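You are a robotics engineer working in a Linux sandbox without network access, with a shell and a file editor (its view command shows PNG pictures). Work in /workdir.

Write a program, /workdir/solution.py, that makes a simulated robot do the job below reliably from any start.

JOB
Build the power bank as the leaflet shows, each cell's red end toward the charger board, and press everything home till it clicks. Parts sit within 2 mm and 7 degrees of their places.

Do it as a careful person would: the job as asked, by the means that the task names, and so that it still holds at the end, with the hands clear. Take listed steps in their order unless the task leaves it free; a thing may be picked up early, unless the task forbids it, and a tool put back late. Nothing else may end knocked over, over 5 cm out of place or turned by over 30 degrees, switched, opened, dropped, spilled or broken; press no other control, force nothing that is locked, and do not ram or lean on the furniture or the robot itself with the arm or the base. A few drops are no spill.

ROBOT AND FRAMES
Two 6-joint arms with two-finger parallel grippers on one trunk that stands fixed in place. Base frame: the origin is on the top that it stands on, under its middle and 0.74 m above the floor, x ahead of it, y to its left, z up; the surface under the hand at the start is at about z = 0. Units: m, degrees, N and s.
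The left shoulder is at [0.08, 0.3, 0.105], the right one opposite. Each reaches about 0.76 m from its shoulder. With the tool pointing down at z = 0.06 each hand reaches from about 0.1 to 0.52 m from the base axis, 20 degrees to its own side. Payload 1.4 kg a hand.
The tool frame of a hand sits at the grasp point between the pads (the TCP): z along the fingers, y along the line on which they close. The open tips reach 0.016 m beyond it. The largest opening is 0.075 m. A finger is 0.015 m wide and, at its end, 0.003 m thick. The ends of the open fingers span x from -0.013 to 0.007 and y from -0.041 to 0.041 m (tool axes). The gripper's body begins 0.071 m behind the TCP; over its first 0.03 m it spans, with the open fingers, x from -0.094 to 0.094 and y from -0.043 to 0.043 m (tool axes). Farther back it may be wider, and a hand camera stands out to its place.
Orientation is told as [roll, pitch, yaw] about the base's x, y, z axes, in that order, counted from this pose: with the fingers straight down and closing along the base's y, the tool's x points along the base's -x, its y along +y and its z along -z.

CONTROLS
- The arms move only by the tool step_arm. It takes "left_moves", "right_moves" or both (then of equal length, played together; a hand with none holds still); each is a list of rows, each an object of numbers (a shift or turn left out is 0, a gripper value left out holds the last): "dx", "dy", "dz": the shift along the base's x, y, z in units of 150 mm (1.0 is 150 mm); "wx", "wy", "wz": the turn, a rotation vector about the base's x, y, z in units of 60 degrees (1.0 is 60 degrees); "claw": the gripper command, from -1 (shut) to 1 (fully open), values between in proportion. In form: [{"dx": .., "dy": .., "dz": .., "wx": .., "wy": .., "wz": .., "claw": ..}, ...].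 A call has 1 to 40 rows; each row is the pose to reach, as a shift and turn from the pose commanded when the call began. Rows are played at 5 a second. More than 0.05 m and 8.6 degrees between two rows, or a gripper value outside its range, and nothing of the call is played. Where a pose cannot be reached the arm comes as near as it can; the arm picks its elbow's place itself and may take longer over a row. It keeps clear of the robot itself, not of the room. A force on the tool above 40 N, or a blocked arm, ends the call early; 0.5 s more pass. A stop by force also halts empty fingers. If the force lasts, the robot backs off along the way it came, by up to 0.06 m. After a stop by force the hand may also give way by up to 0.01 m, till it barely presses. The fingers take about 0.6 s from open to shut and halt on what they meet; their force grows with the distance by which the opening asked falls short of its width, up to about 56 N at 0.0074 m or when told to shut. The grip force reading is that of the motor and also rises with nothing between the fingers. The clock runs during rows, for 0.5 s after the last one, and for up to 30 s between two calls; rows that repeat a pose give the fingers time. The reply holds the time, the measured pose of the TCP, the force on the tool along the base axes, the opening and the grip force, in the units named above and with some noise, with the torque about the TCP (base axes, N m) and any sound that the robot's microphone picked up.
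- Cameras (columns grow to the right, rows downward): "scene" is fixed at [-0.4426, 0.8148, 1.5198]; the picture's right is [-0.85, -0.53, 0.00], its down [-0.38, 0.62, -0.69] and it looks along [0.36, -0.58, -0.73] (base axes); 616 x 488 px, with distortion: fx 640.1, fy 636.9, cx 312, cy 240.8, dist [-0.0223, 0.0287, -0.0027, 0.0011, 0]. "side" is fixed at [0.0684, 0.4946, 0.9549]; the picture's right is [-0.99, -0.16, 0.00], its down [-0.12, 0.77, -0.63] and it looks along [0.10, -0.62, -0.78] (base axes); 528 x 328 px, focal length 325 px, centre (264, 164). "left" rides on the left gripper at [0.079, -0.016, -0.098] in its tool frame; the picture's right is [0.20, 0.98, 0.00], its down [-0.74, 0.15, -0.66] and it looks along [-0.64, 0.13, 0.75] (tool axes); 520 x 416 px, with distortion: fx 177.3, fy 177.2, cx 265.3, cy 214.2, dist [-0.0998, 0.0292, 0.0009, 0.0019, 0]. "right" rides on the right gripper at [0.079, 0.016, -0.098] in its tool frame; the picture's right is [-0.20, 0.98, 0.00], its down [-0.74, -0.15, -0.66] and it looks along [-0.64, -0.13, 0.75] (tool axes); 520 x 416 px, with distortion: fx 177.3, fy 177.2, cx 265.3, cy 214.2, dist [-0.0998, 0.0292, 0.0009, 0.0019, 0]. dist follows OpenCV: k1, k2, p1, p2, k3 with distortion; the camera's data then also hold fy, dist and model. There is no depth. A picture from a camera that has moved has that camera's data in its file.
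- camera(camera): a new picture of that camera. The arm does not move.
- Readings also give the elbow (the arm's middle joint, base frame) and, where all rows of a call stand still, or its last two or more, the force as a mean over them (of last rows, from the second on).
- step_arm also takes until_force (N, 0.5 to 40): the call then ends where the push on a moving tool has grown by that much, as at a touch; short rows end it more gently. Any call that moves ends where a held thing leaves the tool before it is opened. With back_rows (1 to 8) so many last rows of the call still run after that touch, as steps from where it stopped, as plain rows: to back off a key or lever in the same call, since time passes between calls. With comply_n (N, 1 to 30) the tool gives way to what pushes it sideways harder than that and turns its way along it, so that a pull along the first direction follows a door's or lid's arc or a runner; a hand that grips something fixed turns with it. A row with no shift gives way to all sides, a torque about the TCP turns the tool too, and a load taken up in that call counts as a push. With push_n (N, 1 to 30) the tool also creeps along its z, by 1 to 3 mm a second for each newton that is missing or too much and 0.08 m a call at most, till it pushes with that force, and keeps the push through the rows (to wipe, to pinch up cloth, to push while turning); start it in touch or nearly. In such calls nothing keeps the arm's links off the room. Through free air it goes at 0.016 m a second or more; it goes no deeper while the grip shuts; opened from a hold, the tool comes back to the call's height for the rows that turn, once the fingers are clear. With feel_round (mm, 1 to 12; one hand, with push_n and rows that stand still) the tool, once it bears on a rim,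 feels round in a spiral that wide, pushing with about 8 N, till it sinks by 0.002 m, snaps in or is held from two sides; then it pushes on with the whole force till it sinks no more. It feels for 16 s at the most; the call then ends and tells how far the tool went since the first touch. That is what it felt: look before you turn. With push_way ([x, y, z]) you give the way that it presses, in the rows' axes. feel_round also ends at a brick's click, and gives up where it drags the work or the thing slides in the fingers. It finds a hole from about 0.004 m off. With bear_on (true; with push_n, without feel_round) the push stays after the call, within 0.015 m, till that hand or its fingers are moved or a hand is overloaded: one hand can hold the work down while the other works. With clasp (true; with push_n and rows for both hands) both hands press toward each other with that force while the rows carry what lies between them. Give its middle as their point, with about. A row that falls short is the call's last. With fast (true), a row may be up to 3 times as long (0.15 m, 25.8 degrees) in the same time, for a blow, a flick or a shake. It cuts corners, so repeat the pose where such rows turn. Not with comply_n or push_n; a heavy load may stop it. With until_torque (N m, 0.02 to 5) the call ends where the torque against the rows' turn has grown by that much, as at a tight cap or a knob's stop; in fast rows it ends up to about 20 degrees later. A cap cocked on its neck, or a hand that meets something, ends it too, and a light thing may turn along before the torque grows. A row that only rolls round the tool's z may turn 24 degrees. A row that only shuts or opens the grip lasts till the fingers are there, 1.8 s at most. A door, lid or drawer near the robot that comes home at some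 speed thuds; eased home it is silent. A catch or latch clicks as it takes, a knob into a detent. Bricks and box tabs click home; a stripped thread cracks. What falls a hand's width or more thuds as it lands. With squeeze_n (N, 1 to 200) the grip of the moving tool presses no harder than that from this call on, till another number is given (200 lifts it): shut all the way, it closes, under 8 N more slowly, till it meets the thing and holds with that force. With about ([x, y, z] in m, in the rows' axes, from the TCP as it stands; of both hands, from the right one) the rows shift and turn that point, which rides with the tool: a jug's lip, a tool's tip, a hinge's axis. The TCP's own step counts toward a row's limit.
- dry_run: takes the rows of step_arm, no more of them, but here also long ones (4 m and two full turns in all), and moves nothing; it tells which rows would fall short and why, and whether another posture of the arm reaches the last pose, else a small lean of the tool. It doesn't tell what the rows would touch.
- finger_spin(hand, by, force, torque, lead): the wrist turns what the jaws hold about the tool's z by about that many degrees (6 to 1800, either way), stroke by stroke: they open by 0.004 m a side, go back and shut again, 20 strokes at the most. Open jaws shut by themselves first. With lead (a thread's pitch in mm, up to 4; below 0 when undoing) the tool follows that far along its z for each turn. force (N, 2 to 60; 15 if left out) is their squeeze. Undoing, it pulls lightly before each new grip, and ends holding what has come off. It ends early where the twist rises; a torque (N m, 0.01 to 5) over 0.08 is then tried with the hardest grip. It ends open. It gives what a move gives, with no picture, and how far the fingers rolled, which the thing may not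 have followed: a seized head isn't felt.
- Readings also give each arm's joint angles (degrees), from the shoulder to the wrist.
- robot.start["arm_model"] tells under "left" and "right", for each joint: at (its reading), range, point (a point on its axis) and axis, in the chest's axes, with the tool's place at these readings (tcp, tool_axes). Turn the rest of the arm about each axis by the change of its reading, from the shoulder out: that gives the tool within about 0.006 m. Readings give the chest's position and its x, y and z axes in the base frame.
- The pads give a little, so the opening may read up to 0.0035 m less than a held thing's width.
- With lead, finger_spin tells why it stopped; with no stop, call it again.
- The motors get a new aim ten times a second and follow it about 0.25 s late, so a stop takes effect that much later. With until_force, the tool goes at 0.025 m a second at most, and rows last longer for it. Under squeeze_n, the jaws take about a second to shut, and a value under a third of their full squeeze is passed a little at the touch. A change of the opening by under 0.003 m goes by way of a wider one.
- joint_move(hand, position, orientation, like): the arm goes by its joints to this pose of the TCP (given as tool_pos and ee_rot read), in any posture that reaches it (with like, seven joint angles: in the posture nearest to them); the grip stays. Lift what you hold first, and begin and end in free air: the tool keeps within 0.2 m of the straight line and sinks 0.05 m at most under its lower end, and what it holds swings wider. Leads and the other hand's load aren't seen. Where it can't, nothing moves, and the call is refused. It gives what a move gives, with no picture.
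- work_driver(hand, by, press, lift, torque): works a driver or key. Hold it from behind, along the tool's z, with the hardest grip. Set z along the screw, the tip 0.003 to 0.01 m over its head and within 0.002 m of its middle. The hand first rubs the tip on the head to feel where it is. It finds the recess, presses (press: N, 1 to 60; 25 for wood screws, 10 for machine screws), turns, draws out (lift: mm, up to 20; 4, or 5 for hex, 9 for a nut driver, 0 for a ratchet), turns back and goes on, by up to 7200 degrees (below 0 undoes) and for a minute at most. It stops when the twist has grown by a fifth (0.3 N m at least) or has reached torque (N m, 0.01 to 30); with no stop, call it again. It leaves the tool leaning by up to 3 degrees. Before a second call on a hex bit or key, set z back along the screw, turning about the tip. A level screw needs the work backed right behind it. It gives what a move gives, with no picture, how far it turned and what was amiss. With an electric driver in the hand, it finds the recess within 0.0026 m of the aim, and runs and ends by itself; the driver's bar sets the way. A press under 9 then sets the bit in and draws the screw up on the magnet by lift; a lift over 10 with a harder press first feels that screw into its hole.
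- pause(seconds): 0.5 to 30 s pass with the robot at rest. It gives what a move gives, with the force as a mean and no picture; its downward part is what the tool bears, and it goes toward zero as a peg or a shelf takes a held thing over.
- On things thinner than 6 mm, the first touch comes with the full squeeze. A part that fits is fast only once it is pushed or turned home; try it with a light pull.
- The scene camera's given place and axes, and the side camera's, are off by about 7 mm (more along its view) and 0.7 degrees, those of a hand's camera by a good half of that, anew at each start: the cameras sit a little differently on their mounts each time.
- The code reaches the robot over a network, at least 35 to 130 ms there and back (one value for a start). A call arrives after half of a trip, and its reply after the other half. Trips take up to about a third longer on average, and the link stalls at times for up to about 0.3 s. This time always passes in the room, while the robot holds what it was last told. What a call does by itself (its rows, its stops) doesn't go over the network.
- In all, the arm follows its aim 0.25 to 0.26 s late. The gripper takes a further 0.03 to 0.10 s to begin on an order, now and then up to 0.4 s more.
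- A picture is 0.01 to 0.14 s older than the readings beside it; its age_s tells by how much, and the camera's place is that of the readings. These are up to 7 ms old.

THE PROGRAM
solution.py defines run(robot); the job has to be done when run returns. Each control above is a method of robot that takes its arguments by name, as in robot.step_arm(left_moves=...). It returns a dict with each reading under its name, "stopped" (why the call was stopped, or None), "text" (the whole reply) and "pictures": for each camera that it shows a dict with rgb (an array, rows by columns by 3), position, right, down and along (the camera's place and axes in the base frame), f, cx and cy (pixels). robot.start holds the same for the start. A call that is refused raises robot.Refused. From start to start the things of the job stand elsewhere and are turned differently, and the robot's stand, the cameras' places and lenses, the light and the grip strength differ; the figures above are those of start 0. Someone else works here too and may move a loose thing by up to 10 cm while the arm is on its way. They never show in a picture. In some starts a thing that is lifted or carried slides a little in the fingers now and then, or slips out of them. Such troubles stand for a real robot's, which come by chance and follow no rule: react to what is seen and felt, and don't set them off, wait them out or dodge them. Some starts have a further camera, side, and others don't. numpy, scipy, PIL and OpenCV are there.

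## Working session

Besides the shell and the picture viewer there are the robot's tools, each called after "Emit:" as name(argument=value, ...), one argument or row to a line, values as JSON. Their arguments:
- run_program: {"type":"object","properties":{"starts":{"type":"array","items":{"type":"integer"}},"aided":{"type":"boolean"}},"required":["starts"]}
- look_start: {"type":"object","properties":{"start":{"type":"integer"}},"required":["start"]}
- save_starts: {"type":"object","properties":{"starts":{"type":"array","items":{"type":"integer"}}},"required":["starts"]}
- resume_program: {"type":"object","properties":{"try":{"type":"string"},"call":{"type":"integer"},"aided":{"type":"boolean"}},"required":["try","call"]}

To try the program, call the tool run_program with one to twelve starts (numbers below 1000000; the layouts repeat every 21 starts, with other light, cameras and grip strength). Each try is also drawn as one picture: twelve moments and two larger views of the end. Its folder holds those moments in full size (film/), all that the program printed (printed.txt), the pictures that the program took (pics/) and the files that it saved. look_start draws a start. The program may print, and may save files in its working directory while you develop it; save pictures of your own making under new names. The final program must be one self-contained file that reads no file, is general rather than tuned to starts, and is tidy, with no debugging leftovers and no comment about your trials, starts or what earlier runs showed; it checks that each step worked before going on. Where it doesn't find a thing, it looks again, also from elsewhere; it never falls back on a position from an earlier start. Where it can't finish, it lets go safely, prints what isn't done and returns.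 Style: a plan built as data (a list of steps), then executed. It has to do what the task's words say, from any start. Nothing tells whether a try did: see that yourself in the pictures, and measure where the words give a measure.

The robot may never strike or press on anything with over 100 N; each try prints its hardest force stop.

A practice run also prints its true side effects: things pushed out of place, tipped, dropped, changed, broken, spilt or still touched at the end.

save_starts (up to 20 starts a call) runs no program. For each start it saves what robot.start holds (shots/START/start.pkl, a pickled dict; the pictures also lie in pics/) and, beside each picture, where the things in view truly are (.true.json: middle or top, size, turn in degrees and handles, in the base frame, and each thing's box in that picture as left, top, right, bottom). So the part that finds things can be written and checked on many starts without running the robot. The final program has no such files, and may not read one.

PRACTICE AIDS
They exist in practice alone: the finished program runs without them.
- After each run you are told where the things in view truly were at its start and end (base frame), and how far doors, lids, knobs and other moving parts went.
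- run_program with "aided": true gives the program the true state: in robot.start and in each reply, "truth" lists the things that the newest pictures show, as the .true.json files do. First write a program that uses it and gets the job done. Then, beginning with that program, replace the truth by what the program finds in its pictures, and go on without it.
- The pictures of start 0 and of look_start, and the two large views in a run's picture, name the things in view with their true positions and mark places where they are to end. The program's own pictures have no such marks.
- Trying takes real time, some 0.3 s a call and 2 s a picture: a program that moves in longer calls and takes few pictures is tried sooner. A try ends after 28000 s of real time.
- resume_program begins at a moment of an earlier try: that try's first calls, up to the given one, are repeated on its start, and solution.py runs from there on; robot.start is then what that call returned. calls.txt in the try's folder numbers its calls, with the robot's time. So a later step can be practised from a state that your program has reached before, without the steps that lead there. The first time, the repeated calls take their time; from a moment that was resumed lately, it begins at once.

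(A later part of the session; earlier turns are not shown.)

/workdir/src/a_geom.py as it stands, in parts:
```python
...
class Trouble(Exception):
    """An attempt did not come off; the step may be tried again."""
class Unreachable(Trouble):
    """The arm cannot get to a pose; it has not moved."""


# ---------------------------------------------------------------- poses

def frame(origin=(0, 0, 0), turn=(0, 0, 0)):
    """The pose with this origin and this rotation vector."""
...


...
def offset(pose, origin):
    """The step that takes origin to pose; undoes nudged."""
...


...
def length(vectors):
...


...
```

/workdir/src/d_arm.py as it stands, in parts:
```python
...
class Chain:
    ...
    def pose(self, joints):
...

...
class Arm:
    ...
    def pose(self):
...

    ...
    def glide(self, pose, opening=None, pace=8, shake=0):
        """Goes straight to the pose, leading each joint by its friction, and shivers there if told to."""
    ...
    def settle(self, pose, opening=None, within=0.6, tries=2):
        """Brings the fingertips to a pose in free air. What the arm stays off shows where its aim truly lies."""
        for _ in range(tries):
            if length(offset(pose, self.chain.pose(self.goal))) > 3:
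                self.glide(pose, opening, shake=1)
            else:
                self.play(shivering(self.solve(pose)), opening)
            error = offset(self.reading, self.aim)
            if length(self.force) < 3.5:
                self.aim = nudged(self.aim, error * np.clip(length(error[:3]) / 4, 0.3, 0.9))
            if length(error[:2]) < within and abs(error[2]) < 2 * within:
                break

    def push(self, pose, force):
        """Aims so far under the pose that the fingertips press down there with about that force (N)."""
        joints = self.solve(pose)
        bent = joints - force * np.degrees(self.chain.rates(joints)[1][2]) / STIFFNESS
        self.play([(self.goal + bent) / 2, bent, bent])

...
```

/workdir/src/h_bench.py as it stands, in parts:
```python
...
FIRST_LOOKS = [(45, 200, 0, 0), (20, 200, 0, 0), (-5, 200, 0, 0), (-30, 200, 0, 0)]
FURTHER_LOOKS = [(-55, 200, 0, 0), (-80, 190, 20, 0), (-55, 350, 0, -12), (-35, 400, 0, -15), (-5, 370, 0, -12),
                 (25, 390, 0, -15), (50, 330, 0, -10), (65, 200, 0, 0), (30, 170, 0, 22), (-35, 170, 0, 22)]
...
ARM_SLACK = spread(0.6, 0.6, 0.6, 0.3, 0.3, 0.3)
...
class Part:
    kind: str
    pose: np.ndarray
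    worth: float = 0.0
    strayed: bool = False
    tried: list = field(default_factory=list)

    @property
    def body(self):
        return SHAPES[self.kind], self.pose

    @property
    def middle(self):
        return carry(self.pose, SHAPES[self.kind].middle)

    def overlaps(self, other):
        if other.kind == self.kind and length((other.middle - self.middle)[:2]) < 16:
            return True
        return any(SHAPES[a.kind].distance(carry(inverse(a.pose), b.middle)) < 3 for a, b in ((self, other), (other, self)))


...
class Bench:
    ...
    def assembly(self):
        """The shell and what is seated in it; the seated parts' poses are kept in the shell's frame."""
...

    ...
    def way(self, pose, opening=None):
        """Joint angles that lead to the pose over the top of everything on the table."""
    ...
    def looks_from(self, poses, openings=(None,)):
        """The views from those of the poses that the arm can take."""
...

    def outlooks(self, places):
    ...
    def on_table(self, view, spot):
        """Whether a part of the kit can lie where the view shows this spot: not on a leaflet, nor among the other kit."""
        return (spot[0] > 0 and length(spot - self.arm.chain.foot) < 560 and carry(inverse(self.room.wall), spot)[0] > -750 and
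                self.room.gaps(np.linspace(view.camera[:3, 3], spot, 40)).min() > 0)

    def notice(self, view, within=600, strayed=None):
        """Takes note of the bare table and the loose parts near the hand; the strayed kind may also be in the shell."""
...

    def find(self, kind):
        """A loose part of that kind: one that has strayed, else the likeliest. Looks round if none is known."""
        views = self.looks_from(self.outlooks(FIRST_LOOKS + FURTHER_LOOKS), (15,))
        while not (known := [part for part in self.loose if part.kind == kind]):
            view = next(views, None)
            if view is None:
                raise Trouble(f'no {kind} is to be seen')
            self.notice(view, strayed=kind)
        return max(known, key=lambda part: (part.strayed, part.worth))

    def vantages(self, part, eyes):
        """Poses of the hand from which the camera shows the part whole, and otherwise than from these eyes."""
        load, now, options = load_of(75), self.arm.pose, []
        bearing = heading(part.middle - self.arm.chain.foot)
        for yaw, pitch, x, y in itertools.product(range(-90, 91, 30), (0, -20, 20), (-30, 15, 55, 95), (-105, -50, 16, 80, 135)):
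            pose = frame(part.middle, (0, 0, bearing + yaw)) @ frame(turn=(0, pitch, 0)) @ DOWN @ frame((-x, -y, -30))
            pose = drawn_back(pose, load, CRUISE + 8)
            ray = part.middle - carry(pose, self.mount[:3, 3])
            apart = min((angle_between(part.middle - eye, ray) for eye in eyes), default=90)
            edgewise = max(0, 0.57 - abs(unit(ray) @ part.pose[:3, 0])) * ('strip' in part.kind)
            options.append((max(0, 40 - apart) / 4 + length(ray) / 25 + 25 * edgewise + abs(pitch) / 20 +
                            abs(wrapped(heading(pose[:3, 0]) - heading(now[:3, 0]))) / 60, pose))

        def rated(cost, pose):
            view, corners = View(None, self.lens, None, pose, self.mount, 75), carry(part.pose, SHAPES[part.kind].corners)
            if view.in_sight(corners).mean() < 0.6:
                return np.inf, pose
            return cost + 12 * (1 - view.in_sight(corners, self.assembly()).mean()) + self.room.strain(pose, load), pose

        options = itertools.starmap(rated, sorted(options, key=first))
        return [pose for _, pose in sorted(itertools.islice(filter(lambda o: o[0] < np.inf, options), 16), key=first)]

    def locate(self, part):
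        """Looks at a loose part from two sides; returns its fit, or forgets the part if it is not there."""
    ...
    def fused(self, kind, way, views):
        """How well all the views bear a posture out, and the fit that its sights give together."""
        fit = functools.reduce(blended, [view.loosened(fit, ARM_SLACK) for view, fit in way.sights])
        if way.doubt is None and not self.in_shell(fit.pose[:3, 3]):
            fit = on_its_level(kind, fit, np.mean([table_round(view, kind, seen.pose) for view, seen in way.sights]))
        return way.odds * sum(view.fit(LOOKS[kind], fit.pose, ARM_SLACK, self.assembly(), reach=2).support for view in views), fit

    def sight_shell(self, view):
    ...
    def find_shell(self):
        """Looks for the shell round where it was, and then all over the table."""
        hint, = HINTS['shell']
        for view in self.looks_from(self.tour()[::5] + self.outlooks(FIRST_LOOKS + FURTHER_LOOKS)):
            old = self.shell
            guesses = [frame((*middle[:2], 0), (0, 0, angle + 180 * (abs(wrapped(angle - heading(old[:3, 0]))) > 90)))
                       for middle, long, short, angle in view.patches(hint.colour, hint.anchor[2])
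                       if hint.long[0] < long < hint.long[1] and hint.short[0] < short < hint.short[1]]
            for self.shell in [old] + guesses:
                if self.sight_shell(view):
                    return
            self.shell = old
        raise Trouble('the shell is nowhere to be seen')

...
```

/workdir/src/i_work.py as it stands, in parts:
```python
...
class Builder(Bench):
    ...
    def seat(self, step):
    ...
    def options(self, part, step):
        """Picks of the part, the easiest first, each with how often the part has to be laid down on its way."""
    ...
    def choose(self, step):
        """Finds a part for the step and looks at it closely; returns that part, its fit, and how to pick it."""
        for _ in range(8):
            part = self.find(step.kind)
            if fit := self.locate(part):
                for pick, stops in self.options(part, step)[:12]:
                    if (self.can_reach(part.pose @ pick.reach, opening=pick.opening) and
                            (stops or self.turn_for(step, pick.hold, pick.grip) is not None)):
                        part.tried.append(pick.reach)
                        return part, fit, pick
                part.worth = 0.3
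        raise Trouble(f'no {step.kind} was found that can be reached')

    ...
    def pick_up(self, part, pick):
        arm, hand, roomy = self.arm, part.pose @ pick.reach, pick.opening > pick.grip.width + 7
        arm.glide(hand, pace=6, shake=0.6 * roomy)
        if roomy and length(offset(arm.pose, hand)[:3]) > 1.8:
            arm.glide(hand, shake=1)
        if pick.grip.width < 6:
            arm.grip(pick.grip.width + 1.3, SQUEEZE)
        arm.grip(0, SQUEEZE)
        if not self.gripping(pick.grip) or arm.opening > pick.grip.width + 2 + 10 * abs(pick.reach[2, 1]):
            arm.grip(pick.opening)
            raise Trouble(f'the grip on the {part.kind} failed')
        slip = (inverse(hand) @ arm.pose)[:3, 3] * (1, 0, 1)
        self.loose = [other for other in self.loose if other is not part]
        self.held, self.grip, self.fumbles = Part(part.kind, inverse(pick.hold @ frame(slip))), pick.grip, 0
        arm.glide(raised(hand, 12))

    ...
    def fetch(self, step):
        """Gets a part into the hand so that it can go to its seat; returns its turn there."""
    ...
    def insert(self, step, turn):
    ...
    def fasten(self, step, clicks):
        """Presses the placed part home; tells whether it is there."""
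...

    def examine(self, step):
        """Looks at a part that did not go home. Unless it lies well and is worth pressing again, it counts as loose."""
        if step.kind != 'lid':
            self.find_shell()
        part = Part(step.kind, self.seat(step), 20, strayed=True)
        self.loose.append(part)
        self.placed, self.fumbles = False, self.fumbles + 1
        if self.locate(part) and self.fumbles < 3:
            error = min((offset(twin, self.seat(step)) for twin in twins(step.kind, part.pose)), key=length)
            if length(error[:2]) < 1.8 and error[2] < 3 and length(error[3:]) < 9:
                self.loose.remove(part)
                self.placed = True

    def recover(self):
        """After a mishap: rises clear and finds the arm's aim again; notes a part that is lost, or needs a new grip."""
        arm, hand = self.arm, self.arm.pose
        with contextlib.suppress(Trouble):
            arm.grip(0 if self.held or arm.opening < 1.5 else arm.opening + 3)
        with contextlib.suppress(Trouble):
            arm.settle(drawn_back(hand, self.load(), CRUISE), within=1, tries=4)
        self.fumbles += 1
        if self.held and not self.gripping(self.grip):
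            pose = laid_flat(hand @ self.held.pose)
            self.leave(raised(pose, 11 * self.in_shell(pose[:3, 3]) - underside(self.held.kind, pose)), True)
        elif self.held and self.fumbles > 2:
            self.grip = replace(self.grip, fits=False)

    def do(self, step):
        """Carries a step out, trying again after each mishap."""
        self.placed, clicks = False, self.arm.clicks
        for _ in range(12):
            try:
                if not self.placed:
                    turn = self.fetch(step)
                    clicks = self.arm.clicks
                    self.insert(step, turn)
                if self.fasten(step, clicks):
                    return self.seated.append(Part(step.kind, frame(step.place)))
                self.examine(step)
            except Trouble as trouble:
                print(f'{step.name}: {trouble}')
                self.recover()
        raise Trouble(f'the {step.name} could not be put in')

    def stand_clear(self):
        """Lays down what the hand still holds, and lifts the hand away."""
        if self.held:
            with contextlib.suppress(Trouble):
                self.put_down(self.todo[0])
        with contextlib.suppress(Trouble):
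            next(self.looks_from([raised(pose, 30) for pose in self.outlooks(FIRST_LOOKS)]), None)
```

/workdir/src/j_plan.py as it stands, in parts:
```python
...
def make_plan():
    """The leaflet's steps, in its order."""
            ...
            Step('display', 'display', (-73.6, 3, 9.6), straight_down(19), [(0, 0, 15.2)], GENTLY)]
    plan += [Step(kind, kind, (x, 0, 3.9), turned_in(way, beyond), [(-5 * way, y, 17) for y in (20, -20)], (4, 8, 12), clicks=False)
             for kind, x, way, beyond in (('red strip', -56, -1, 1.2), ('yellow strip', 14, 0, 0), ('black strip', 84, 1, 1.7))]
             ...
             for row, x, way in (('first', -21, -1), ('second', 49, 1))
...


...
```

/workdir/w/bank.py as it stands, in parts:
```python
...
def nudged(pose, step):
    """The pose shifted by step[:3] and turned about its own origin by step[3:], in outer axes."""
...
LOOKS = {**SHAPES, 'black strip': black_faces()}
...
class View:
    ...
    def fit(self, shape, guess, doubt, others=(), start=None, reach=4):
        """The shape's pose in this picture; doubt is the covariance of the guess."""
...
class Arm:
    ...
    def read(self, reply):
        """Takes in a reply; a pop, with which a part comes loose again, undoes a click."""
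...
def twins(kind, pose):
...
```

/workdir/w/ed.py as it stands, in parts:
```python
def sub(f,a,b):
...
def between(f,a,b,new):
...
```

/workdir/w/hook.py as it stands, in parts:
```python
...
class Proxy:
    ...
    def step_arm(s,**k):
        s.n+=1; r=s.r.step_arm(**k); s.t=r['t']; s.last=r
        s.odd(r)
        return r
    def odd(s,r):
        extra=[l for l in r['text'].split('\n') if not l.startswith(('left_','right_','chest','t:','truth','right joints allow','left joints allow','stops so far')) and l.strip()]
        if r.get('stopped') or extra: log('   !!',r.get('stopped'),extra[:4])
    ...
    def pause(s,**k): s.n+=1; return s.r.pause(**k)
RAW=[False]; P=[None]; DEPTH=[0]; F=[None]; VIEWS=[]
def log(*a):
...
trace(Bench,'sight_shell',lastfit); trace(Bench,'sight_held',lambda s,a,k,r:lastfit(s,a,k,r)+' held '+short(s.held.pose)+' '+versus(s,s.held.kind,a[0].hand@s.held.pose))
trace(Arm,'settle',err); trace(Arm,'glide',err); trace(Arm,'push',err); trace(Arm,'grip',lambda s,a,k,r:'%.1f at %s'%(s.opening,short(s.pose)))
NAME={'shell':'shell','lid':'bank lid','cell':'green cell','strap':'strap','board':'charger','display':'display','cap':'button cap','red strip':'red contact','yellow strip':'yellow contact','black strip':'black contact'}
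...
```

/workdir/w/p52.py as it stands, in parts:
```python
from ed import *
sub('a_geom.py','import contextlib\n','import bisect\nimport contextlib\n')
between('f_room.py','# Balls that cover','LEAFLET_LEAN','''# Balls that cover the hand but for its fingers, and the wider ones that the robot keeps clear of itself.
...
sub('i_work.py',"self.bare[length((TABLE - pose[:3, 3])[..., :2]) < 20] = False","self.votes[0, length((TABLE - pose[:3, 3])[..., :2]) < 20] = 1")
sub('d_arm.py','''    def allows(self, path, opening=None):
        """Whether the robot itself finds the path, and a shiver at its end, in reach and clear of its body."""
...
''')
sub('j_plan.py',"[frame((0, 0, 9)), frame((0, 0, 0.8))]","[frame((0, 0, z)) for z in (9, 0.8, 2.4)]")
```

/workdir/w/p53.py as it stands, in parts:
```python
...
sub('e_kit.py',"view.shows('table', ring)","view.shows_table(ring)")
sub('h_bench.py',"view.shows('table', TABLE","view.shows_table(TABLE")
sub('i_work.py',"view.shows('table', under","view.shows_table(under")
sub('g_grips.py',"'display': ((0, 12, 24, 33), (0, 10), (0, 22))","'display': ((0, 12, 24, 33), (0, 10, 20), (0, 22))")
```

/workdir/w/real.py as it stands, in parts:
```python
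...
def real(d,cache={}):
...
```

View /workdir/w/a.png

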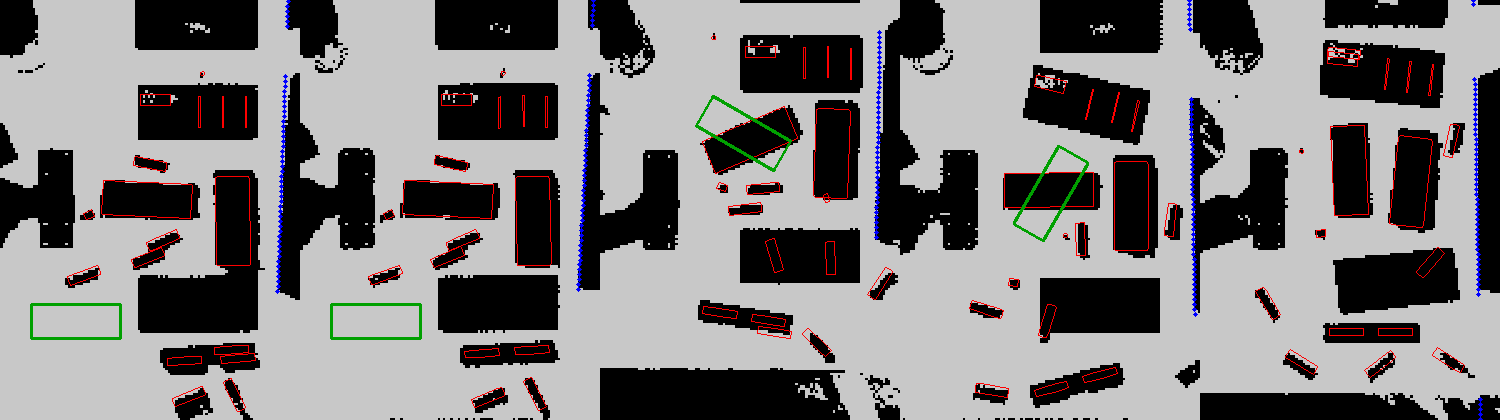

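```bash
cd /workdir/w; cat > p54.py <<'E'
from ed import *
sub('a_geom.py','''    """The arm cannot get to a pose; it has not moved."""
''','''    """The arm cannot get to a pose; it has not moved."""


class Missing(Trouble):
    """A search all over the table has failed."""
''')
sub('h_bench.py','''    strayed: bool = False
''','''    strayed: bool = False
    spurned: bool = False
''')
sub('h_bench.py',"length(spot - self.arm.chain.foot) < 560","length(spot - self.arm.chain.foot) < 620")
between('h_bench.py','    def find(self, kind):','    def vantages','''    def find(self, kind):
        """A loose part of that kind: one that has strayed, else the likeliest. Looks round if none is known."""
        views = self.looks_from(self.outlooks(FIRST_LOOKS + FURTHER_LOOKS), (15,))
        while not (known := [part for part in self.loose if part.kind == kind and not part.spurned]):
            view = next(views, None)
            if view is None:
                self.loose = [part for part in self.loose if part.kind != kind]
                raise Missing(f'no {kind} is to be seen within reach')
            self.notice(view, strayed=kind)
        return max(known, key=lambda part: (part.strayed, part.worth))

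''')
sub('h_bench.py','''        return way.odds * sum(view.fit(LOOKS[kind], fit.pose, ARM_SLACK, self.assembly(), reach=2).support for view in views), fit
''','''        supports = [view.fit(LOOKS[kind], fit.pose, ARM_SLACK, self.assembly(), reach=2).support for view in views]
        return way.odds * np.power(supports, 3).sum(), fit
''')
sub('h_bench.py','''            self.shell = old
        raise Trouble(''','''            self.shell = old
        raise Missing(''')
sub('i_work.py',"self.options(part, step)[:12]:","self.options(part, step):")
sub('i_work.py','''                part.worth = 0.3
        raise Trouble(f'no {step.kind} was found that can be reached')''','''                part.spurned = True
        raise Missing(f'no {step.kind} was found that can be reached')''')
between('i_work.py','    def examine','    def recover','''    def examine(self, step):
        """Looks at a part that was not felt to go home; tells whether it is home all the same.

        Unless it lies well and is worth pressing again, it counts as loose.
        """
        if step.kind != 'lid':
            self.find_shell()
        part = Part(step.kind, self.seat(step), 20, strayed=True)
        self.loose.append(part)
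        self.placed, self.fumbles = False, self.fumbles + 1
        if self.locate(part):
            error = min((offset(twin, self.seat(step)) for twin in twins(step.kind, part.pose)), key=length)
            home = not step.clicks and error[2] < 1.6
            if length(error[:2]) < 1.8 and error[2] < 3 and length(error[3:]) < 9 and (home or self.fumbles < 3):
                self.loose.remove(part)
                self.placed = True
                return home
        return False

''')
between('i_work.py','    def do(self','    def stand_clear','''    def do(self, step):
        """Carries a step out, trying again after each mishap."""
        self.placed, clicks, patience = False, self.arm.clicks, 12
        while patience > 0:
            patience -= 1
            try:
                if not self.placed:
                    turn = self.fetch(step)
                    clicks = self.arm.clicks
                    self.insert(step, turn)
                if self.fasten(step, clicks) or self.examine(step):
                    return self.seated.append(Part(step.kind, frame(step.place)))
            except Trouble as trouble:
                print(f'{step.name}: {trouble}')
                patience -= 3 * isinstance(trouble, Missing)
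                self.recover()
        raise Trouble(f'the {step.name} could not be put in')

''')
sub('j_plan.py',"(4, 8, 12), clicks=False","(4, 7), clicks=False")
E
python p54.py; sh mk.sh; grep -n "MISHAP" ../runs/036_start2[78]/log.txt | head -12 | cut -c1-150; sh lg.sh 36 27 60 135 | head -50
```

```text
../runs/036_start27/log.txt:59:[75 83s] MISHAP the shell has moved
../runs/036_start28/log.txt:91:[134 200s] MISHAP the grip on the cap failed
../runs/036_start28/log.txt:111:[153 238s] MISHAP the grip on the cap failed
../runs/036_start28/log.txt:320:[369 608s] MISHAP the red strip does not go in
../runs/036_start28/log.txt:390:[432 717s] MISHAP the grip on the yellow strip failed
../runs/036_start28/log.txt:564:[663 1043s] MISHAP no black strip was found that can be reached
../runs/036_start28/log.txt:607:[773 1160s] MISHAP no black strip was found that can be reached
../runs/036_start28/log.txt:658:[895 1303s] MISHAP no black strip was found that can be reached
../runs/036_start28/log.txt:702:[1005 1428s] MISHAP no black strip was found that can be reached
../runs/036_start28/log.txt:749:[1116 1554s] MISHAP no black strip was found that can be reached
../runs/036_start28/log.txt:800:[1232 1681s] MISHAP no black strip was found that can be reached
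../runs/036_start28/log.txt:841:[1341 1807s] MISHAP no black strip was found that can be reached
62 !! None ['head pan, tilt: [-37.7, 49.8]']
65 !! None ['head pan, tilt: [-37.7, 49.8]']
66 measure [22] P(54.0,-648.1,0.0 h-91.0 t0.0)P(492.0,-307.7,0.0 h-1.0 t0.0)[(-390, -80), (360, 480)]
66 get_bearings 
68 !! None ['head pan, tilt: [-37.7, 49.8]']
69 find_shell 
71 resting_place charger board shell@P(239.6,-183.7,-0.1 h-157.2 t0.1) P(-0.0,0.0,14.0 h-0.0 t0.0) Grip(point=(0, 0, 16), yaw=180, width=68 -> P(240.0,-185.0,0.7 h-165.0 
71 choose_shell charger board -> (shell@P(239.6,-183.7,-0.1 h-157.2 t0.1) Fit(P(239.6,-183.7,-0.1 h-157.2 t0.1) s0.00 v0.00) Pick(P(-0.0,0.0,14.0 h-0.0 t0.0) y180 w68 o75
73 !! None ['head pan, tilt: [-37.7, 49.8]']
74 !! None ['head pan, tilt: [-37.7, 49.8]']
75 MISHAP the shell has moved
76 !! None ['head pan, tilt: [-37.7, 49.8]']
76 grip 77.60 74.6
77 !! None ['head pan, tilt: [-37.7, 49.8]']
78 !! None ['head pan, tilt: [-37.7, 49.8]']
78 recover 
80 !! None ['head pan, tilt: [-37.7, 49.8]']
81 sight_shell v81 -> False Fit(P(220.7,-162.8,-0.2 h-164.2 t0.0) s0.49 v0.83)
81 sight_shell v81 -> False Fit(P(531.6,-44.1,0.0 h-93.2 t0.0) s0.00 v0.00)
81 find_shell 
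83 resting_place charger board shell@P(189.0,-171.7,-0.1 h-164.1 t0.2) P(-0.0,0.0,14.0 h-0.0 t0.0) Grip(point=(0, 0, 16), yaw=180, width=68 -> P(90.0,-470.0,0.7 h15.0 t0.
83 choose_shell charger board -> (shell@P(189.0,-171.7,-0.1 h-164.1 t0.2) Fit(P(189.0,-171.7,-0.1 h-164.1 t0.2) s0.00 v0.00) Pick(P(-0.0,0.0,14.0 h-0.0 t0.0) y180 w68 o75
85 !! None ['head pan, tilt: [-37.7, 49.8]']
86 !! None ['head pan, tilt: [-37.7, 49.8]']
87 close_in Fit(P(190.1,-171.8,0.2 h-164.5 t0.0) s0.84 v0.69)
88 !! None ['head pan, tilt: [-37.7, 49.8]']
89 !! None ['head pan, tilt: [-37.7, 49.8]']
89 grip 0 15 67.8
90 !! None ['head pan, tilt: [-37.7, 49.8]']
91 resting_place charger board shell@P(-0.4,0.0,14.5 h-0.0 t0.0) P(0.4,-0.0,14.5 h-0.0 t0.0) Grip(point=(0, 0, 16), yaw=180, width=68 -> P(90.0,-470.0,0.7 h15.0 t0.0) 
93 !! None ['head pan, tilt: [-37.7, 49.8]']
94 !! None ['head pan, tilt: [-37.7, 49.8]']
95 sight_held v95 True s0.82 v0.54) held P(-0.1,0.0,14.6 h-0.0 t0.2) EST (176.7,262.9,54.1) y180 t0 TRUE (-0.0,0.0,12.0) y0 t1 foot41
96 !! None ['head pan, tilt: [-37.7, 49.8]']
97 !! None ['head pan, tilt: [-37.7, 49.8]']
97 grip 78 74.9
98 !! None ['head pan, tilt: [-37.7, 49.8]']
98 put_down charger board 
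98 choose_shell charger board 
100 !! None ['head pan, tilt: [-37.7, 49.8]']
101 !! None ['head pan, tilt: [-37.7, 49.8]']
104 !! None ['head pan, tilt: [-37.7, 49.8]']
107 !! None ['head pan, tilt: [-37.7, 49.8]']
108 fused board way(1.00,2) (v102 v105 v108) -> (2.04 Fit(P(260.4,-9.7,13.7 h-89.9 t0.0) s0.68 v1.00)) 
108 locate Fit(P(260.4,-9.7,13.7 h-89.9 t0.0) s0.68 v1.00) EST (283.7,400.5,17.7) y-105 t0 TRUE (281.8,402.8,18.0) y-105 t0 foot13
111 choose charger board Pick(P(-3.0,0.0,5.7 h-0.0 t0.0) y180 w55 o67 c0.6)) 
113 !! None ['head pan, tilt: [-37.7, 49.8]']
114 !! None ['head pan, tilt: [-37.7, 49.8]']
115 close_in Fit(P(260.7,-9.2,13.9 h-89.9 t0.0) s0.59 v1.00)
116 !! None ['head pan, tilt: [-37.7, 49.8]']
```

```bash
cd /workdir/w; sed -i "s/'stops so far'))/'stops so far','head pan'))/" hook.py; X="head pan" sh lg.sh 36 28 112 215 | cut -c1-190; echo ...;  X="head pan" sh lg.sh 36 28 335 440 | cut -c1-190
```

```text
115 !! None ['heard: snap']
115 push 4 err [ 2.75 0.29 -0.49] F [0.3 0.1 0.5]
117 press charger board (0 3 1.60) 0 -> True 
118 STATE charger board
118 choose_shell button cap 
124 fused cap way(1.00,2) (v121 v124) -> (1.72 Fit(P(418.6,-352.7,4.8 h86.1 t89.9) s0.78 v1.00)) 
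124 locate Fit(P(418.6,-352.7,4.8 h86.1 t89.9) s0.78 v1.00) EST (-136.0,-171.5,4.1) y126 t90 TRUE (-135.0,-173.8,4.0) y-92 t90 foot-1
125 choose button cap Pick(P(1.4,-0.0,8.0 h-0.0 t90.0) y0 w8 o20 c1.6)) 
128 glide P(419.0,-344.7,15.8 h86.5 t0.1) None err [ 2.45 0.69 1.19] F [ 0.9 -0.1 0.5]
130 close_in Fit(P(419.4,-354.0,4.9 h85.2 t89.9) s1.00 v1.00)
131 glide P(419.9,-346.0,3.5 h86.4 t0.1) err [-0.62 -0.73 3.65] F [-2. 0.4 0.2]
132 glide P(419.9,-346.0,3.5 h86.4 t0.1) err [-0.51 0.17 3.47] F [-0.8 0.8 1.7]
133 grip 0 15 0.3
134 grip 20.00 20.2
134 MISHAP the grip on the cap failed
135 grip 23.20 22.7
136 recover 
136 choose_shell button cap 
142 fused cap way(1.00,2) (v139 v142) -> (2.00 Fit(P(426.5,-353.2,4.8 h-94.6 t90.0) s1.00 v1.00)) 
142 fused cap way(0.97,1) (v139 v142) -> (1.16 Fit(P(425.9,-349.8,-3.0 h1.8 t0.1) s0.83 v1.00)) 
142 locate Fit(P(426.5,-353.2,4.8 h-94.6 t90.0) s1.00 v1.00) EST (-136.3,-179.4,4.0) y135 t90 TRUE (-134.8,-180.8,4.0) y88 t90 foot-1
143 choose button cap Pick(P(1.4,0.0,8.0 h0.0 t90.0) y0 w8 o20 c1.7)) 
147 glide P(427.0,-345.2,15.8 h-93.7 t0.0) None err [-2.29 -1.38 -1.36] F [-0.4 -0.4 -0.1]
148 settle P(427.0,-345.2,15.8 h-93.7 t0.0) err [ 2.11 0.83 2.49] F [ 1.8 -0.4 0.6]
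149 close_in Fit(P(426.3,-352.7,4.8 h-93.5 t89.9) s0.78 v1.00)
150 glide P(426.8,-344.7,3.4 h-93.6 t0.1) err [-0.33 0.73 3.57] F [-2.5 0.9 0.6]
151 glide P(426.8,-344.7,3.4 h-93.6 t0.1) err [-0.43 -0.22 3.45] F [-2.8 -0.1 1.3]
152 grip 0 15 0.2
153 grip 20.00 20.1
153 MISHAP the grip on the cap failed
154 grip 23.10 23.1
155 glide P(428.1,-345.7,42.3 h-93.6 t1.0) None err [-2.44 0.64 -1.66] F [-1.3 0.7 0.4]
158 recover 
158 choose_shell button cap 
164 fused cap way(1.00,2) (v161 v164) -> (1.78 Fit(P(426.7,-352.5,4.7 h-110.6 t90.0) s0.81 v1.00)) 
164 fused cap way(0.97,1) (v161 v164) -> (1.02 Fit(P(426.4,-339.9,0.7 h143.3 t0.0) s0.83 v1.00)) 
164 locate Fit(P(426.7,-352.5,4.7 h-110.6 t90.0) s0.81 v1.00) EST (-135.6,-179.6,4.0) y132 t90 TRUE (-134.8,-180.8,4.0) y88 t90 foot-1
165 choose button cap Pick(P(1.4,-0.0,8.0 h-0.0 t90.0) y0 w8 o20 c1.6)) 
169 glide P(427.1,-344.5,15.8 h86.6 t0.0) None err [-2.65 -0.09 -1.92] F [-0.8 -0.6 -1. ]
170 settle P(427.1,-344.5,15.8 h86.6 t0.0) err [ 2.16 -0.59 1.04] F [-0.4 0. -0.2]
173 close_in Fit(P(426.5,-353.2,4.8 h-108.1 t90.0) s1.00 v1.00)
176 grip 0 15 7.6
178 resting_place button cap cap@P(-9.7,0.0,-1.7 h180.0 t90.0) P(-1.7,0.0,9.7 h180.0 t90.0) Grip(point=(0, 0, 8), yaw=0, width=8, de -> P(210.0,-500.0,4.7 h15.0 t90.0) 
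181 sight_held v181 True s1.00 v0.25) held P(-10.1,0.0,-1.8 h180.0 t89.9) EST (-294.9,38.3,50.6) y-88 t89 TRUE (-296.4,35.7,48.0) y-164 t89 foot43
183 grip 18 18.4
184 put_down button cap 
184 choose_shell button cap 
190 fused cap way(1.00,2) (v187 v190) -> (1.97 Fit(P(208.6,-498.8,4.7 h8.6 t90.0) s1.00 v1.00)) 
190 fused cap way(0.97,1) (v187 v190) -> (0.98 Fit(P(205.4,-499.5,0.7 h-120.0 t0.0) s0.75 v1.00)) 
190 locate Fit(P(208.6,-498.8,4.7 h8.6 t90.0) s1.00 v1.00) EST (-296.2,42.8,6.2) y-49 t90 TRUE (-297.6,39.6,4.0) y-163 t90 foot-1
191 choose button cap Pick(P(2.7,0.0,8.2 h180.0 t50.0) y0 w8 o20 c5.4)) 
194 glide P(190.3,-503.9,20.2 h-164.4 t40.0) None err [0.4 2.24 1.08] F [ 0.9 0.6 -0.3]
196 close_in Fit(P(209.5,-498.9,5.1 h15.5 t89.9) s1.00 v1.00)
198 grip 0 15 6.8
200 resting_place button cap cap@P(-4.4,0.0,8.4 h180.0 t50.0) P(3.6,0.0,8.7 h180.0 t50.0) Grip(point=(0, 0, 6), yaw=0, width=8, de -> P(90.0,-50.0,1.4 h0.0 t10.0) 
203 sight_held v203 True s0.86 v0.39) held P(-4.5,0.0,8.4 h180.0 t49.7) EST (152.5,166.1,52.7) y-89 t9 TRUE (150.3,165.3,54.0) y179 t9 foot46
205 grip 18 18.5
206 put_down button cap 
206 choose_shell button cap 
212 fused cap way(1.00,2) (v209 v212) -> (2.00 Fit(P(90.1,-51.2,0.7 h-7.1 t0.0) s1.00 v1.00)) 
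212 locate Fit(P(90.1,-51.2,0.7 h-7.1 t0.0) s1.00 v1.00) EST (151.0,163.6,8.0) y-96 t0 TRUE (148.4,163.3,8.0) y179 t0 foot0
214 ?? dry 14 right hand would fall short: row 9, 10, 11, 12, 13, 14 (row 9: the arm would meet the robot's body; short by 0.003 m and 1.0 degrees; no clear posture reach
215 ?? dry 19 right hand would fall short: row 15, 16, 17, 18, 19 (row 15: the arm would meet the robot's body; short by 0.009 m and 5.0 degrees; no clear posture reaches
...
339 fused red strip way(1.00,2) (v336 v339) -> (1.41 Fit(P(385.6,-16.4,5.7 h-171.6 t0.1) s0.72 v1.00)) 
339 locate Fit(P(385.6,-16.4,5.7 h-171.6 t0.1) s0.72 v1.00) EST (190.8,-131.7,13.5) y100 t0 TRUE (191.7,-130.4,14.0) y-80 t0 foot5
342 choose red strip Pick(P(-0.0,12.0,14.5 h90.0 t0.0) y270 w3 o15 c1.2)) 
346 settle P(387.3,-28.2,29.7 h-81.6 t0.1) err [-0.87 -0.82 -3.13] F [0.5 0.6 0.4]
348 settle P(386.4,-27.0,29.9 h-81.5 t0.1) err [0.99 0.13 2.09] F [-0.8 -0.7 -1. ]
349 close_in Fit(P(385.7,-15.6,5.8 h-171.8 t0.1) s0.77 v1.00)
352 grip 4.30 15 4.7
353 grip 0 15 3.3
354 glide P(387.4,-27.5,32.3 h-81.8 t0.1) err [-0.17 -0.32 -2.68] F [2.6 2.7 0.4]
359 sight_held v359 True s0.85 v0.33) held P(-10.8,0.0,14.5 h90.0 t0.1) EST (-42.0,-1.3,51.1) y23 t0 TRUE (-41.0,-0.4,51.0) y-157 t2 foot43
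362 sight_held v362 True s0.70 v0.33) held P(-10.9,0.0,14.4 h90.0 t0.1) EST (-41.5,-0.1,38.2) y22 t0 TRUE (-42.0,0.5,38.0) y-158 t2 foot30
369 sight_held v369 True s1.00 v0.11) held P(-12.1,0.0,11.6 h90.0 t5.1) EST (-56.4,0.8,15.4) y0 t5 TRUE (-56.0,0.0,13.0) y-180 t2 foot4
369 kept_in_grip -> False 
369 MISHAP the red strip does not go in
370 grip 0 3.3
371 recover 
376 sight_held v376 True s0.81 v0.33) held P(-11.1,0.0,12.3 h90.0 t4.8) EST (-43.3,2.3,48.7) y22 t0 TRUE (-43.0,-0.5,47.0) y-158 t6 foot36
379 sight_held v379 True s0.81 v0.33) held P(-11.1,0.0,12.3 h90.0 t4.7) EST (-42.3,1.1,37.0) y22 t0 TRUE (-42.1,1.5,35.0) y-157 t6 foot24
382 sight_held v382 True s0.78 v0.33) held P(-11.1,0.0,12.3 h90.0 t4.7) EST (-41.3,-0.5,37.1) y22 t0 TRUE (-41.0,-1.4,35.0) y-157 t5 foot24
384 sight_held v384 True s0.78 v0.33) held P(-11.1,0.0,12.3 h90.0 t4.6) EST (-42.1,0.4,37.4) y22 t0 TRUE (-42.0,0.5,35.0) y-157 t5 foot24
389 glide P(235.9,-260.7,20.1 h178.8 t4.7) err [-0.28 -0.92 2.66] F [-1.4 -0.6 0.5]
390 sight_held v390 True s1.00 v0.17) held P(-11.1,0.0,12.3 h90.0 t4.6) EST (-57.4,0.2,17.4) y0 t0 TRUE (-56.1,1.0,16.0) y-179 t5 foot5
391 grip 7.00 10.2
393 seems_placed red strip -> True 
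400 push 8 err [-0.06 2.26 -1.46] F [-0.4 -0.9 4.6]
401 push 12 err [-0.07 2.16 -1.67] F [-0.9 0.2 8.8]
403 press red strip (5 20 17) 3 -> True 
404 seems_placed red strip -> True 
409 push 8 err [-1.36 1.69 -2.56] F [1.3 1.5 3.9]
410 push 12 err [-1.49 2.42 -2.46] F [0.7 1.2 9.1]
412 press red strip (5 -20 17) 3 -> True 
413 STATE red strip
413 choose_shell yellow strip 
419 fused yellow strip way(1.00,2) (v416 v419) -> (1.44 Fit(P(430.2,-9.9,5.9 h-171.4 t0.1) s0.71 v1.00)) 
419 locate Fit(P(430.2,-9.9,5.9 h-171.4 t0.1) s0.71 v1.00) EST (203.3,-177.6,14.1) y100 t0 TRUE (204.3,-178.0,14.0) y-80 t0 foot5
422 choose yellow strip Pick(P(-0.0,-0.1,14.5 h90.0 t12.0) y90 w3 o15 c2.2)) 
426 settle P(430.5,-12.1,31.4 h-81.4 t12.0) err [ 0.37 0.15 -3.13] F [-0.2 0.3 -1.4]
427 close_in Fit(P(430.6,-9.2,5.9 h-171.5 t0.0) s0.84 v1.00)
428 glide P(430.6,-9.1,20.4 h-81.5 t12.0) err [ 0.73 0. 3.54] F [-1.9 -1.8 -1. ]
429 glide P(430.6,-9.1,20.4 h-81.5 t12.0) err [ 0.6 -0.2 3.74] F [-0.4 -0.8 -1.1]
430 grip 4.30 15 4.1
431 grip 0 15 0.0
432 grip 15.00 15.1
432 MISHAP the grip on the yellow strip failed
433 grip 18.10 18.1
434 recover 
434 choose_shell yellow strip 
440 fused yellow strip way(1.00,2) (v437 v440) -> (1.42 Fit(P(430.4,-9.6,5.8 h-171.4 t0.1) s0.72 v1.00)) 
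440 locate Fit(P(430.4,-9.6,5.8 h-171.4 t0.1) s0.72 v1.00) EST (203.6,-177.8,14.1) y100 t0 TRUE (204.3,-178.0,14.0) y-80 t0 foot5
```

```bash
cd /workdir; python - <<'E'
import glob,re,numpy as np
np.set_printoptions(precision=1,suppress=True,linewidth=200)
pat=re.compile(r'\[(\d+) \d+s\]\s+(glide|settle) P\(([-\d.]+),([-\d.]+),([-\d.]+) [^)]*\)(.*)-> None err \[([^]]*)\] F \[([^]]*)\]')
for f in sorted(glob.glob('runs/03[56]_*/log.txt')):
    G=[];S=[];last=-1
    for l in open(f):
        m=pat.match(l)
        if not m: continue
        n=int(m[1]); r=np.hypot(float(m[3])-60,float(m[4])+300); e=np.array(m[7].split(),float)[:3]; F=np.array(m[8].split(),float)
        if float(m[5])<15 or np.linalg.norm(F)>3.5: continue
        if m[2]=='glide' and 'None shake=1' in m[6]: G.append(np.r_[r,e]); last=n
        if m[2]=='settle' and n!=last: S.append(np.r_[r,e])
    G=np.array(G);S=np.array(S)
    if len(G)<10: continue
    q=lambda A,a,b:(np.sqrt((A[(A[:,0]>a)&(A[:,0]<=b),1:]**2).mean(0)) if ((A[:,0]>a)&(A[:,0]<=b)).sum()>1 else np.zeros(3))
    print(f[5:16],len(G),'first r<300',q(G,0,300),'r>300',q(G,300,999),'| second',len(S),q(S,0,300),q(S,300,999))
E
sh w/lg.sh 36 28 0 9999 >/dev/null; grep -E "^\[(14[5-9]|42[3-9]) " runs/036_start28/log.txt | cut -c1-200
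```

```text
035_start10 15 first r<300 [0.3 0.5 0.6] r>300 [0.6 0.9 0.8] | second 24 [0.4 0.4 0.3] [0. 0. 0.]
035_start13 48 first r<300 [0.7 0.6 0.6] r>300 [0.9 0.6 1.2] | second 72 [0.6 0.4 0.5] [0.5 0.6 0.7]
035_start14 22 first r<300 [0.5 0.6 0.6] r>300 [0.7 0.4 0.8] | second 40 [0.5 0.4 0.6] [0. 0. 0.]
035_start15 35 first r<300 [0.7 0.7 0.7] r>300 [0.6 0.8 1.5] | second 85 [0.5 0.6 0.5] [0.4 0.4 1.8]
035_start17 37 first r<300 [0.5 0.4 0.5] r>300 [0.6 0.3 1.1] | second 56 [0.4 0.4 0.4] [0. 0. 0.]
035_start2/ 42 first r<300 [0.5 0.5 0.7] r>300 [0.7 0.6 1. ] | second 46 [0.4 0.3 0.5] [0.5 0.6 1. ]
035_start20 34 first r<300 [0.5 0.5 0.6] r>300 [0.4 0.6 1. ] | second 63 [0.4 0.4 0.5] [0.5 0.4 0.9]
036_start21 13 first r<300 [0.5 0.6 0.5] r>300 [0. 0. 0.] | second 10 [0.4 0.7 0.5] [0. 0. 0.]
036_start22 22 first r<300 [0.8 0.8 1.5] r>300 [0.7 1.4 2.2] | second 69 [0.6 0.6 0.8] [0.6 0.7 1.6]
036_start24 23 first r<300 [1.  0.6 1.1] r>300 [0.5 0.7 2. ] | second 59 [0.6 0.4 0.6] [1.  0.6 0.4]
036_start26 30 first r<300 [0.6 0.5 0.8] r>300 [0.6 0.7 1. ] | second 69 [0.6 0.4 0.5] [0.7 0.4 1.3]
036_start27 33 first r<300 [0.8 0.7 0.8] r>300 [0.8 0.7 1.4] | second 63 [0.4 0.5 0.5] [1.2 1.1 1.6]
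036_start28 28 first r<300 [0.9 1.  1.1] r>300 [1.6 0.9 1.6] | second 54 [0.6 0.7 0.8] [1.1 0.6 1.8]
036_start29 34 first r<300 [0.5 0.4 0.5] r>300 [0.4 0.3 0.9] | second 43 [0.4 0.3 0.3] [0. 0. 0.]
036_start30 68 first r<300 [0.4 0.5 0.3] r>300 [0. 0. 0.] | second 3 [0.5 0.6 0.4] [0. 0. 0.]
036_start32 32 first r<300 [0.6 0.9 0.8] r>300 [0.7 1.  0.9] | second 65 [0.5 0.3 0.5] [0.8 0.8 0.9]
036_start33 30 first r<300 [0.7 0.8 0.6] r>300 [0.6 0.8 1.3] | second 69 [0.6 0.5 0.5] [0.6 0.4 0.6]
036_start37 20 first r<300 [0.7 0.8 0.9] r>300 [0.6 0.6 1. ] | second 33 [0.5 0.4 0.5] [0.7 0.6 0.5]
036_start40 14 first r<300 [0.4 0.6 0.7] r>300 [0. 0. 0.] | second 6 [0.3 0.6 0.4] [0. 0. 0.]
[147 225s]    glide P(427.0,-345.2,15.8 h-93.7 t0.0) None shake=1 -> None err [-2.29 -1.38 -1.36  0.06  0.37  0.05] F [-0.4 -0.4 -0.1]
[148 228s]   settle P(427.0,-345.2,15.8 h-93.7 t0.0) within=1.20 -> None err [ 2.11  0.83  2.49  0.02 -0.39 -0.14] F [ 1.8 -0.4  0.6]
[149 228s]  close_in cap@P(426.5,-353.2,4.8 h-94.6 t90.0) Fit(P(426.5,-353.2,4.8 h-94.6 t90.0) s1.00 v1.00) Pick(P(1.4,0.0,8.0 h0.0 t90.0) y0 w8 o20 c1.7)  -> None END Fit(P(426.3,-352.7,4.8 h-93.5 t8
[425 704s]    glide P(430.5,-12.1,31.4 h-81.4 t12.0) None shake=1 -> None err [-0.96 -1.76 -1.92 -0.22  0.27 -0.06] F [ 0.  -0.4 -0.4]
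[426 707s]   settle P(430.5,-12.1,31.4 h-81.4 t12.0) within=1.20 -> None err [ 0.37  0.15 -3.13 -0.1   0.1  -0.09] F [-0.2  0.3 -1.4]
[427 707s]  close_in yellow strip@P(430.2,-9.9,5.9 h-171.4 t0.1) Fit(P(430.2,-9.9,5.9 h-171.4 t0.1) s0.71 v1.00) Pick(P(-0.0,-0.1,14.5 h90.0 t12.0) y90 w3 o15 c2.2)  -> None END Fit(P(430.6,-9.2,5.9 h
[428 709s]   glide P(430.6,-9.1,20.4 h-81.5 t12.0) pace=6 shake=0.60 -> None err [ 0.73  0.    3.54  0.2  -0.29 -0.05] F [-1.9 -1.8 -1. ]
[429 712s]   glide P(430.6,-9.1,20.4 h-81.5 t12.0) shake=1 -> None err [ 0.6  -0.2   3.74  0.19 -0.2   0.07] F [-0.4 -0.8 -1.1]
```

```bash
cd /workdir; grep -h "^calls" runs/036_*/printed.txt; cd w; cat > p55.py <<'E'
from ed import *
sub('d_arm.py','''                self.aim = nudged(self.aim, error * np.clip(length(error[:3]) / 4, 0.3, 0.9))
''','''                scatter = length(pose[:3, 3] - self.chain.foot) / 60
                self.aim = nudged(self.aim, error * np.clip(length(error[:3]) / scatter, 0.3, 0.9))
''')
sub('d_arm.py','''    def push(self, pose, force):''','''    def make_up(self, pose, within):
        """Moves on by what the fingertips have stayed off the pose, unless they bear on something."""
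        for _ in range(2):
            if length(offset(self.pose, pose)[:3]) > within and length(self.force) < 4:
                self.aim, self.goal = self.reading, self.joints
                self.glide(pose)

    def push(self, pose, force):''')
sub('i_work.py','''        if roomy and length(offset(arm.pose, hand)[:3]) > 1.8:
            arm.glide(hand, shake=1)
''','''        arm.make_up(hand, 1.6)
''')
E
python p55.py; sh mk.sh; sed -i "s/trace(Arm,'settle',err);/trace(Arm,'settle',err); trace(Arm,'make_up',err);/" hook.py; cp sol_explore.py ../solution.py; cat ../solution.py; python -c "import hook"; cp -r ../src src_038
```

```text
calls 787 sim 815 real 929 cpu 178
calls 5920 sim 2074 real 3366 cpu 593
calls 4634 sim 2320 real 3048 cpu 543
calls 830 sim 1234 real 1215 cpu 93
calls 854 sim 1310 real 1298 cpu 105
calls 1774 sim 2282 real 2229 cpu 325
calls 1233 sim 1994 real 2381 cpu 572
calls 2480 sim 5229 real 6073 cpu 2996
calls 840 sim 1210 real 1160 cpu 94
calls 789 sim 1214 real 1124 cpu 84
calls 1394 sim 1630 real 1781 cpu 307
calls 4567 sim 1311 real 2313 cpu 373
import sys; sys.path.insert(0,'/workdir/w')
from hook import *
@guarded
def run(robot):
    b=start(robot); b.get_bearings(); save(b,0); explore(b)
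```

```bash
cd /workdir/w; python - <<'E'
s=open('hook.py').read()
s=s.replace("        s.n+=1; r=s.r.step_arm(**k)","        if s.n>LIMIT[0]: raise RuntimeError('too many calls')\n        s.n+=1; r=s.r.step_arm(**k)")
s=s.replace("RAW=[False];","LIMIT=[1500]; RAW=[False];")
open('hook.py','w').write(s)
E
```

```text
(no output)
```

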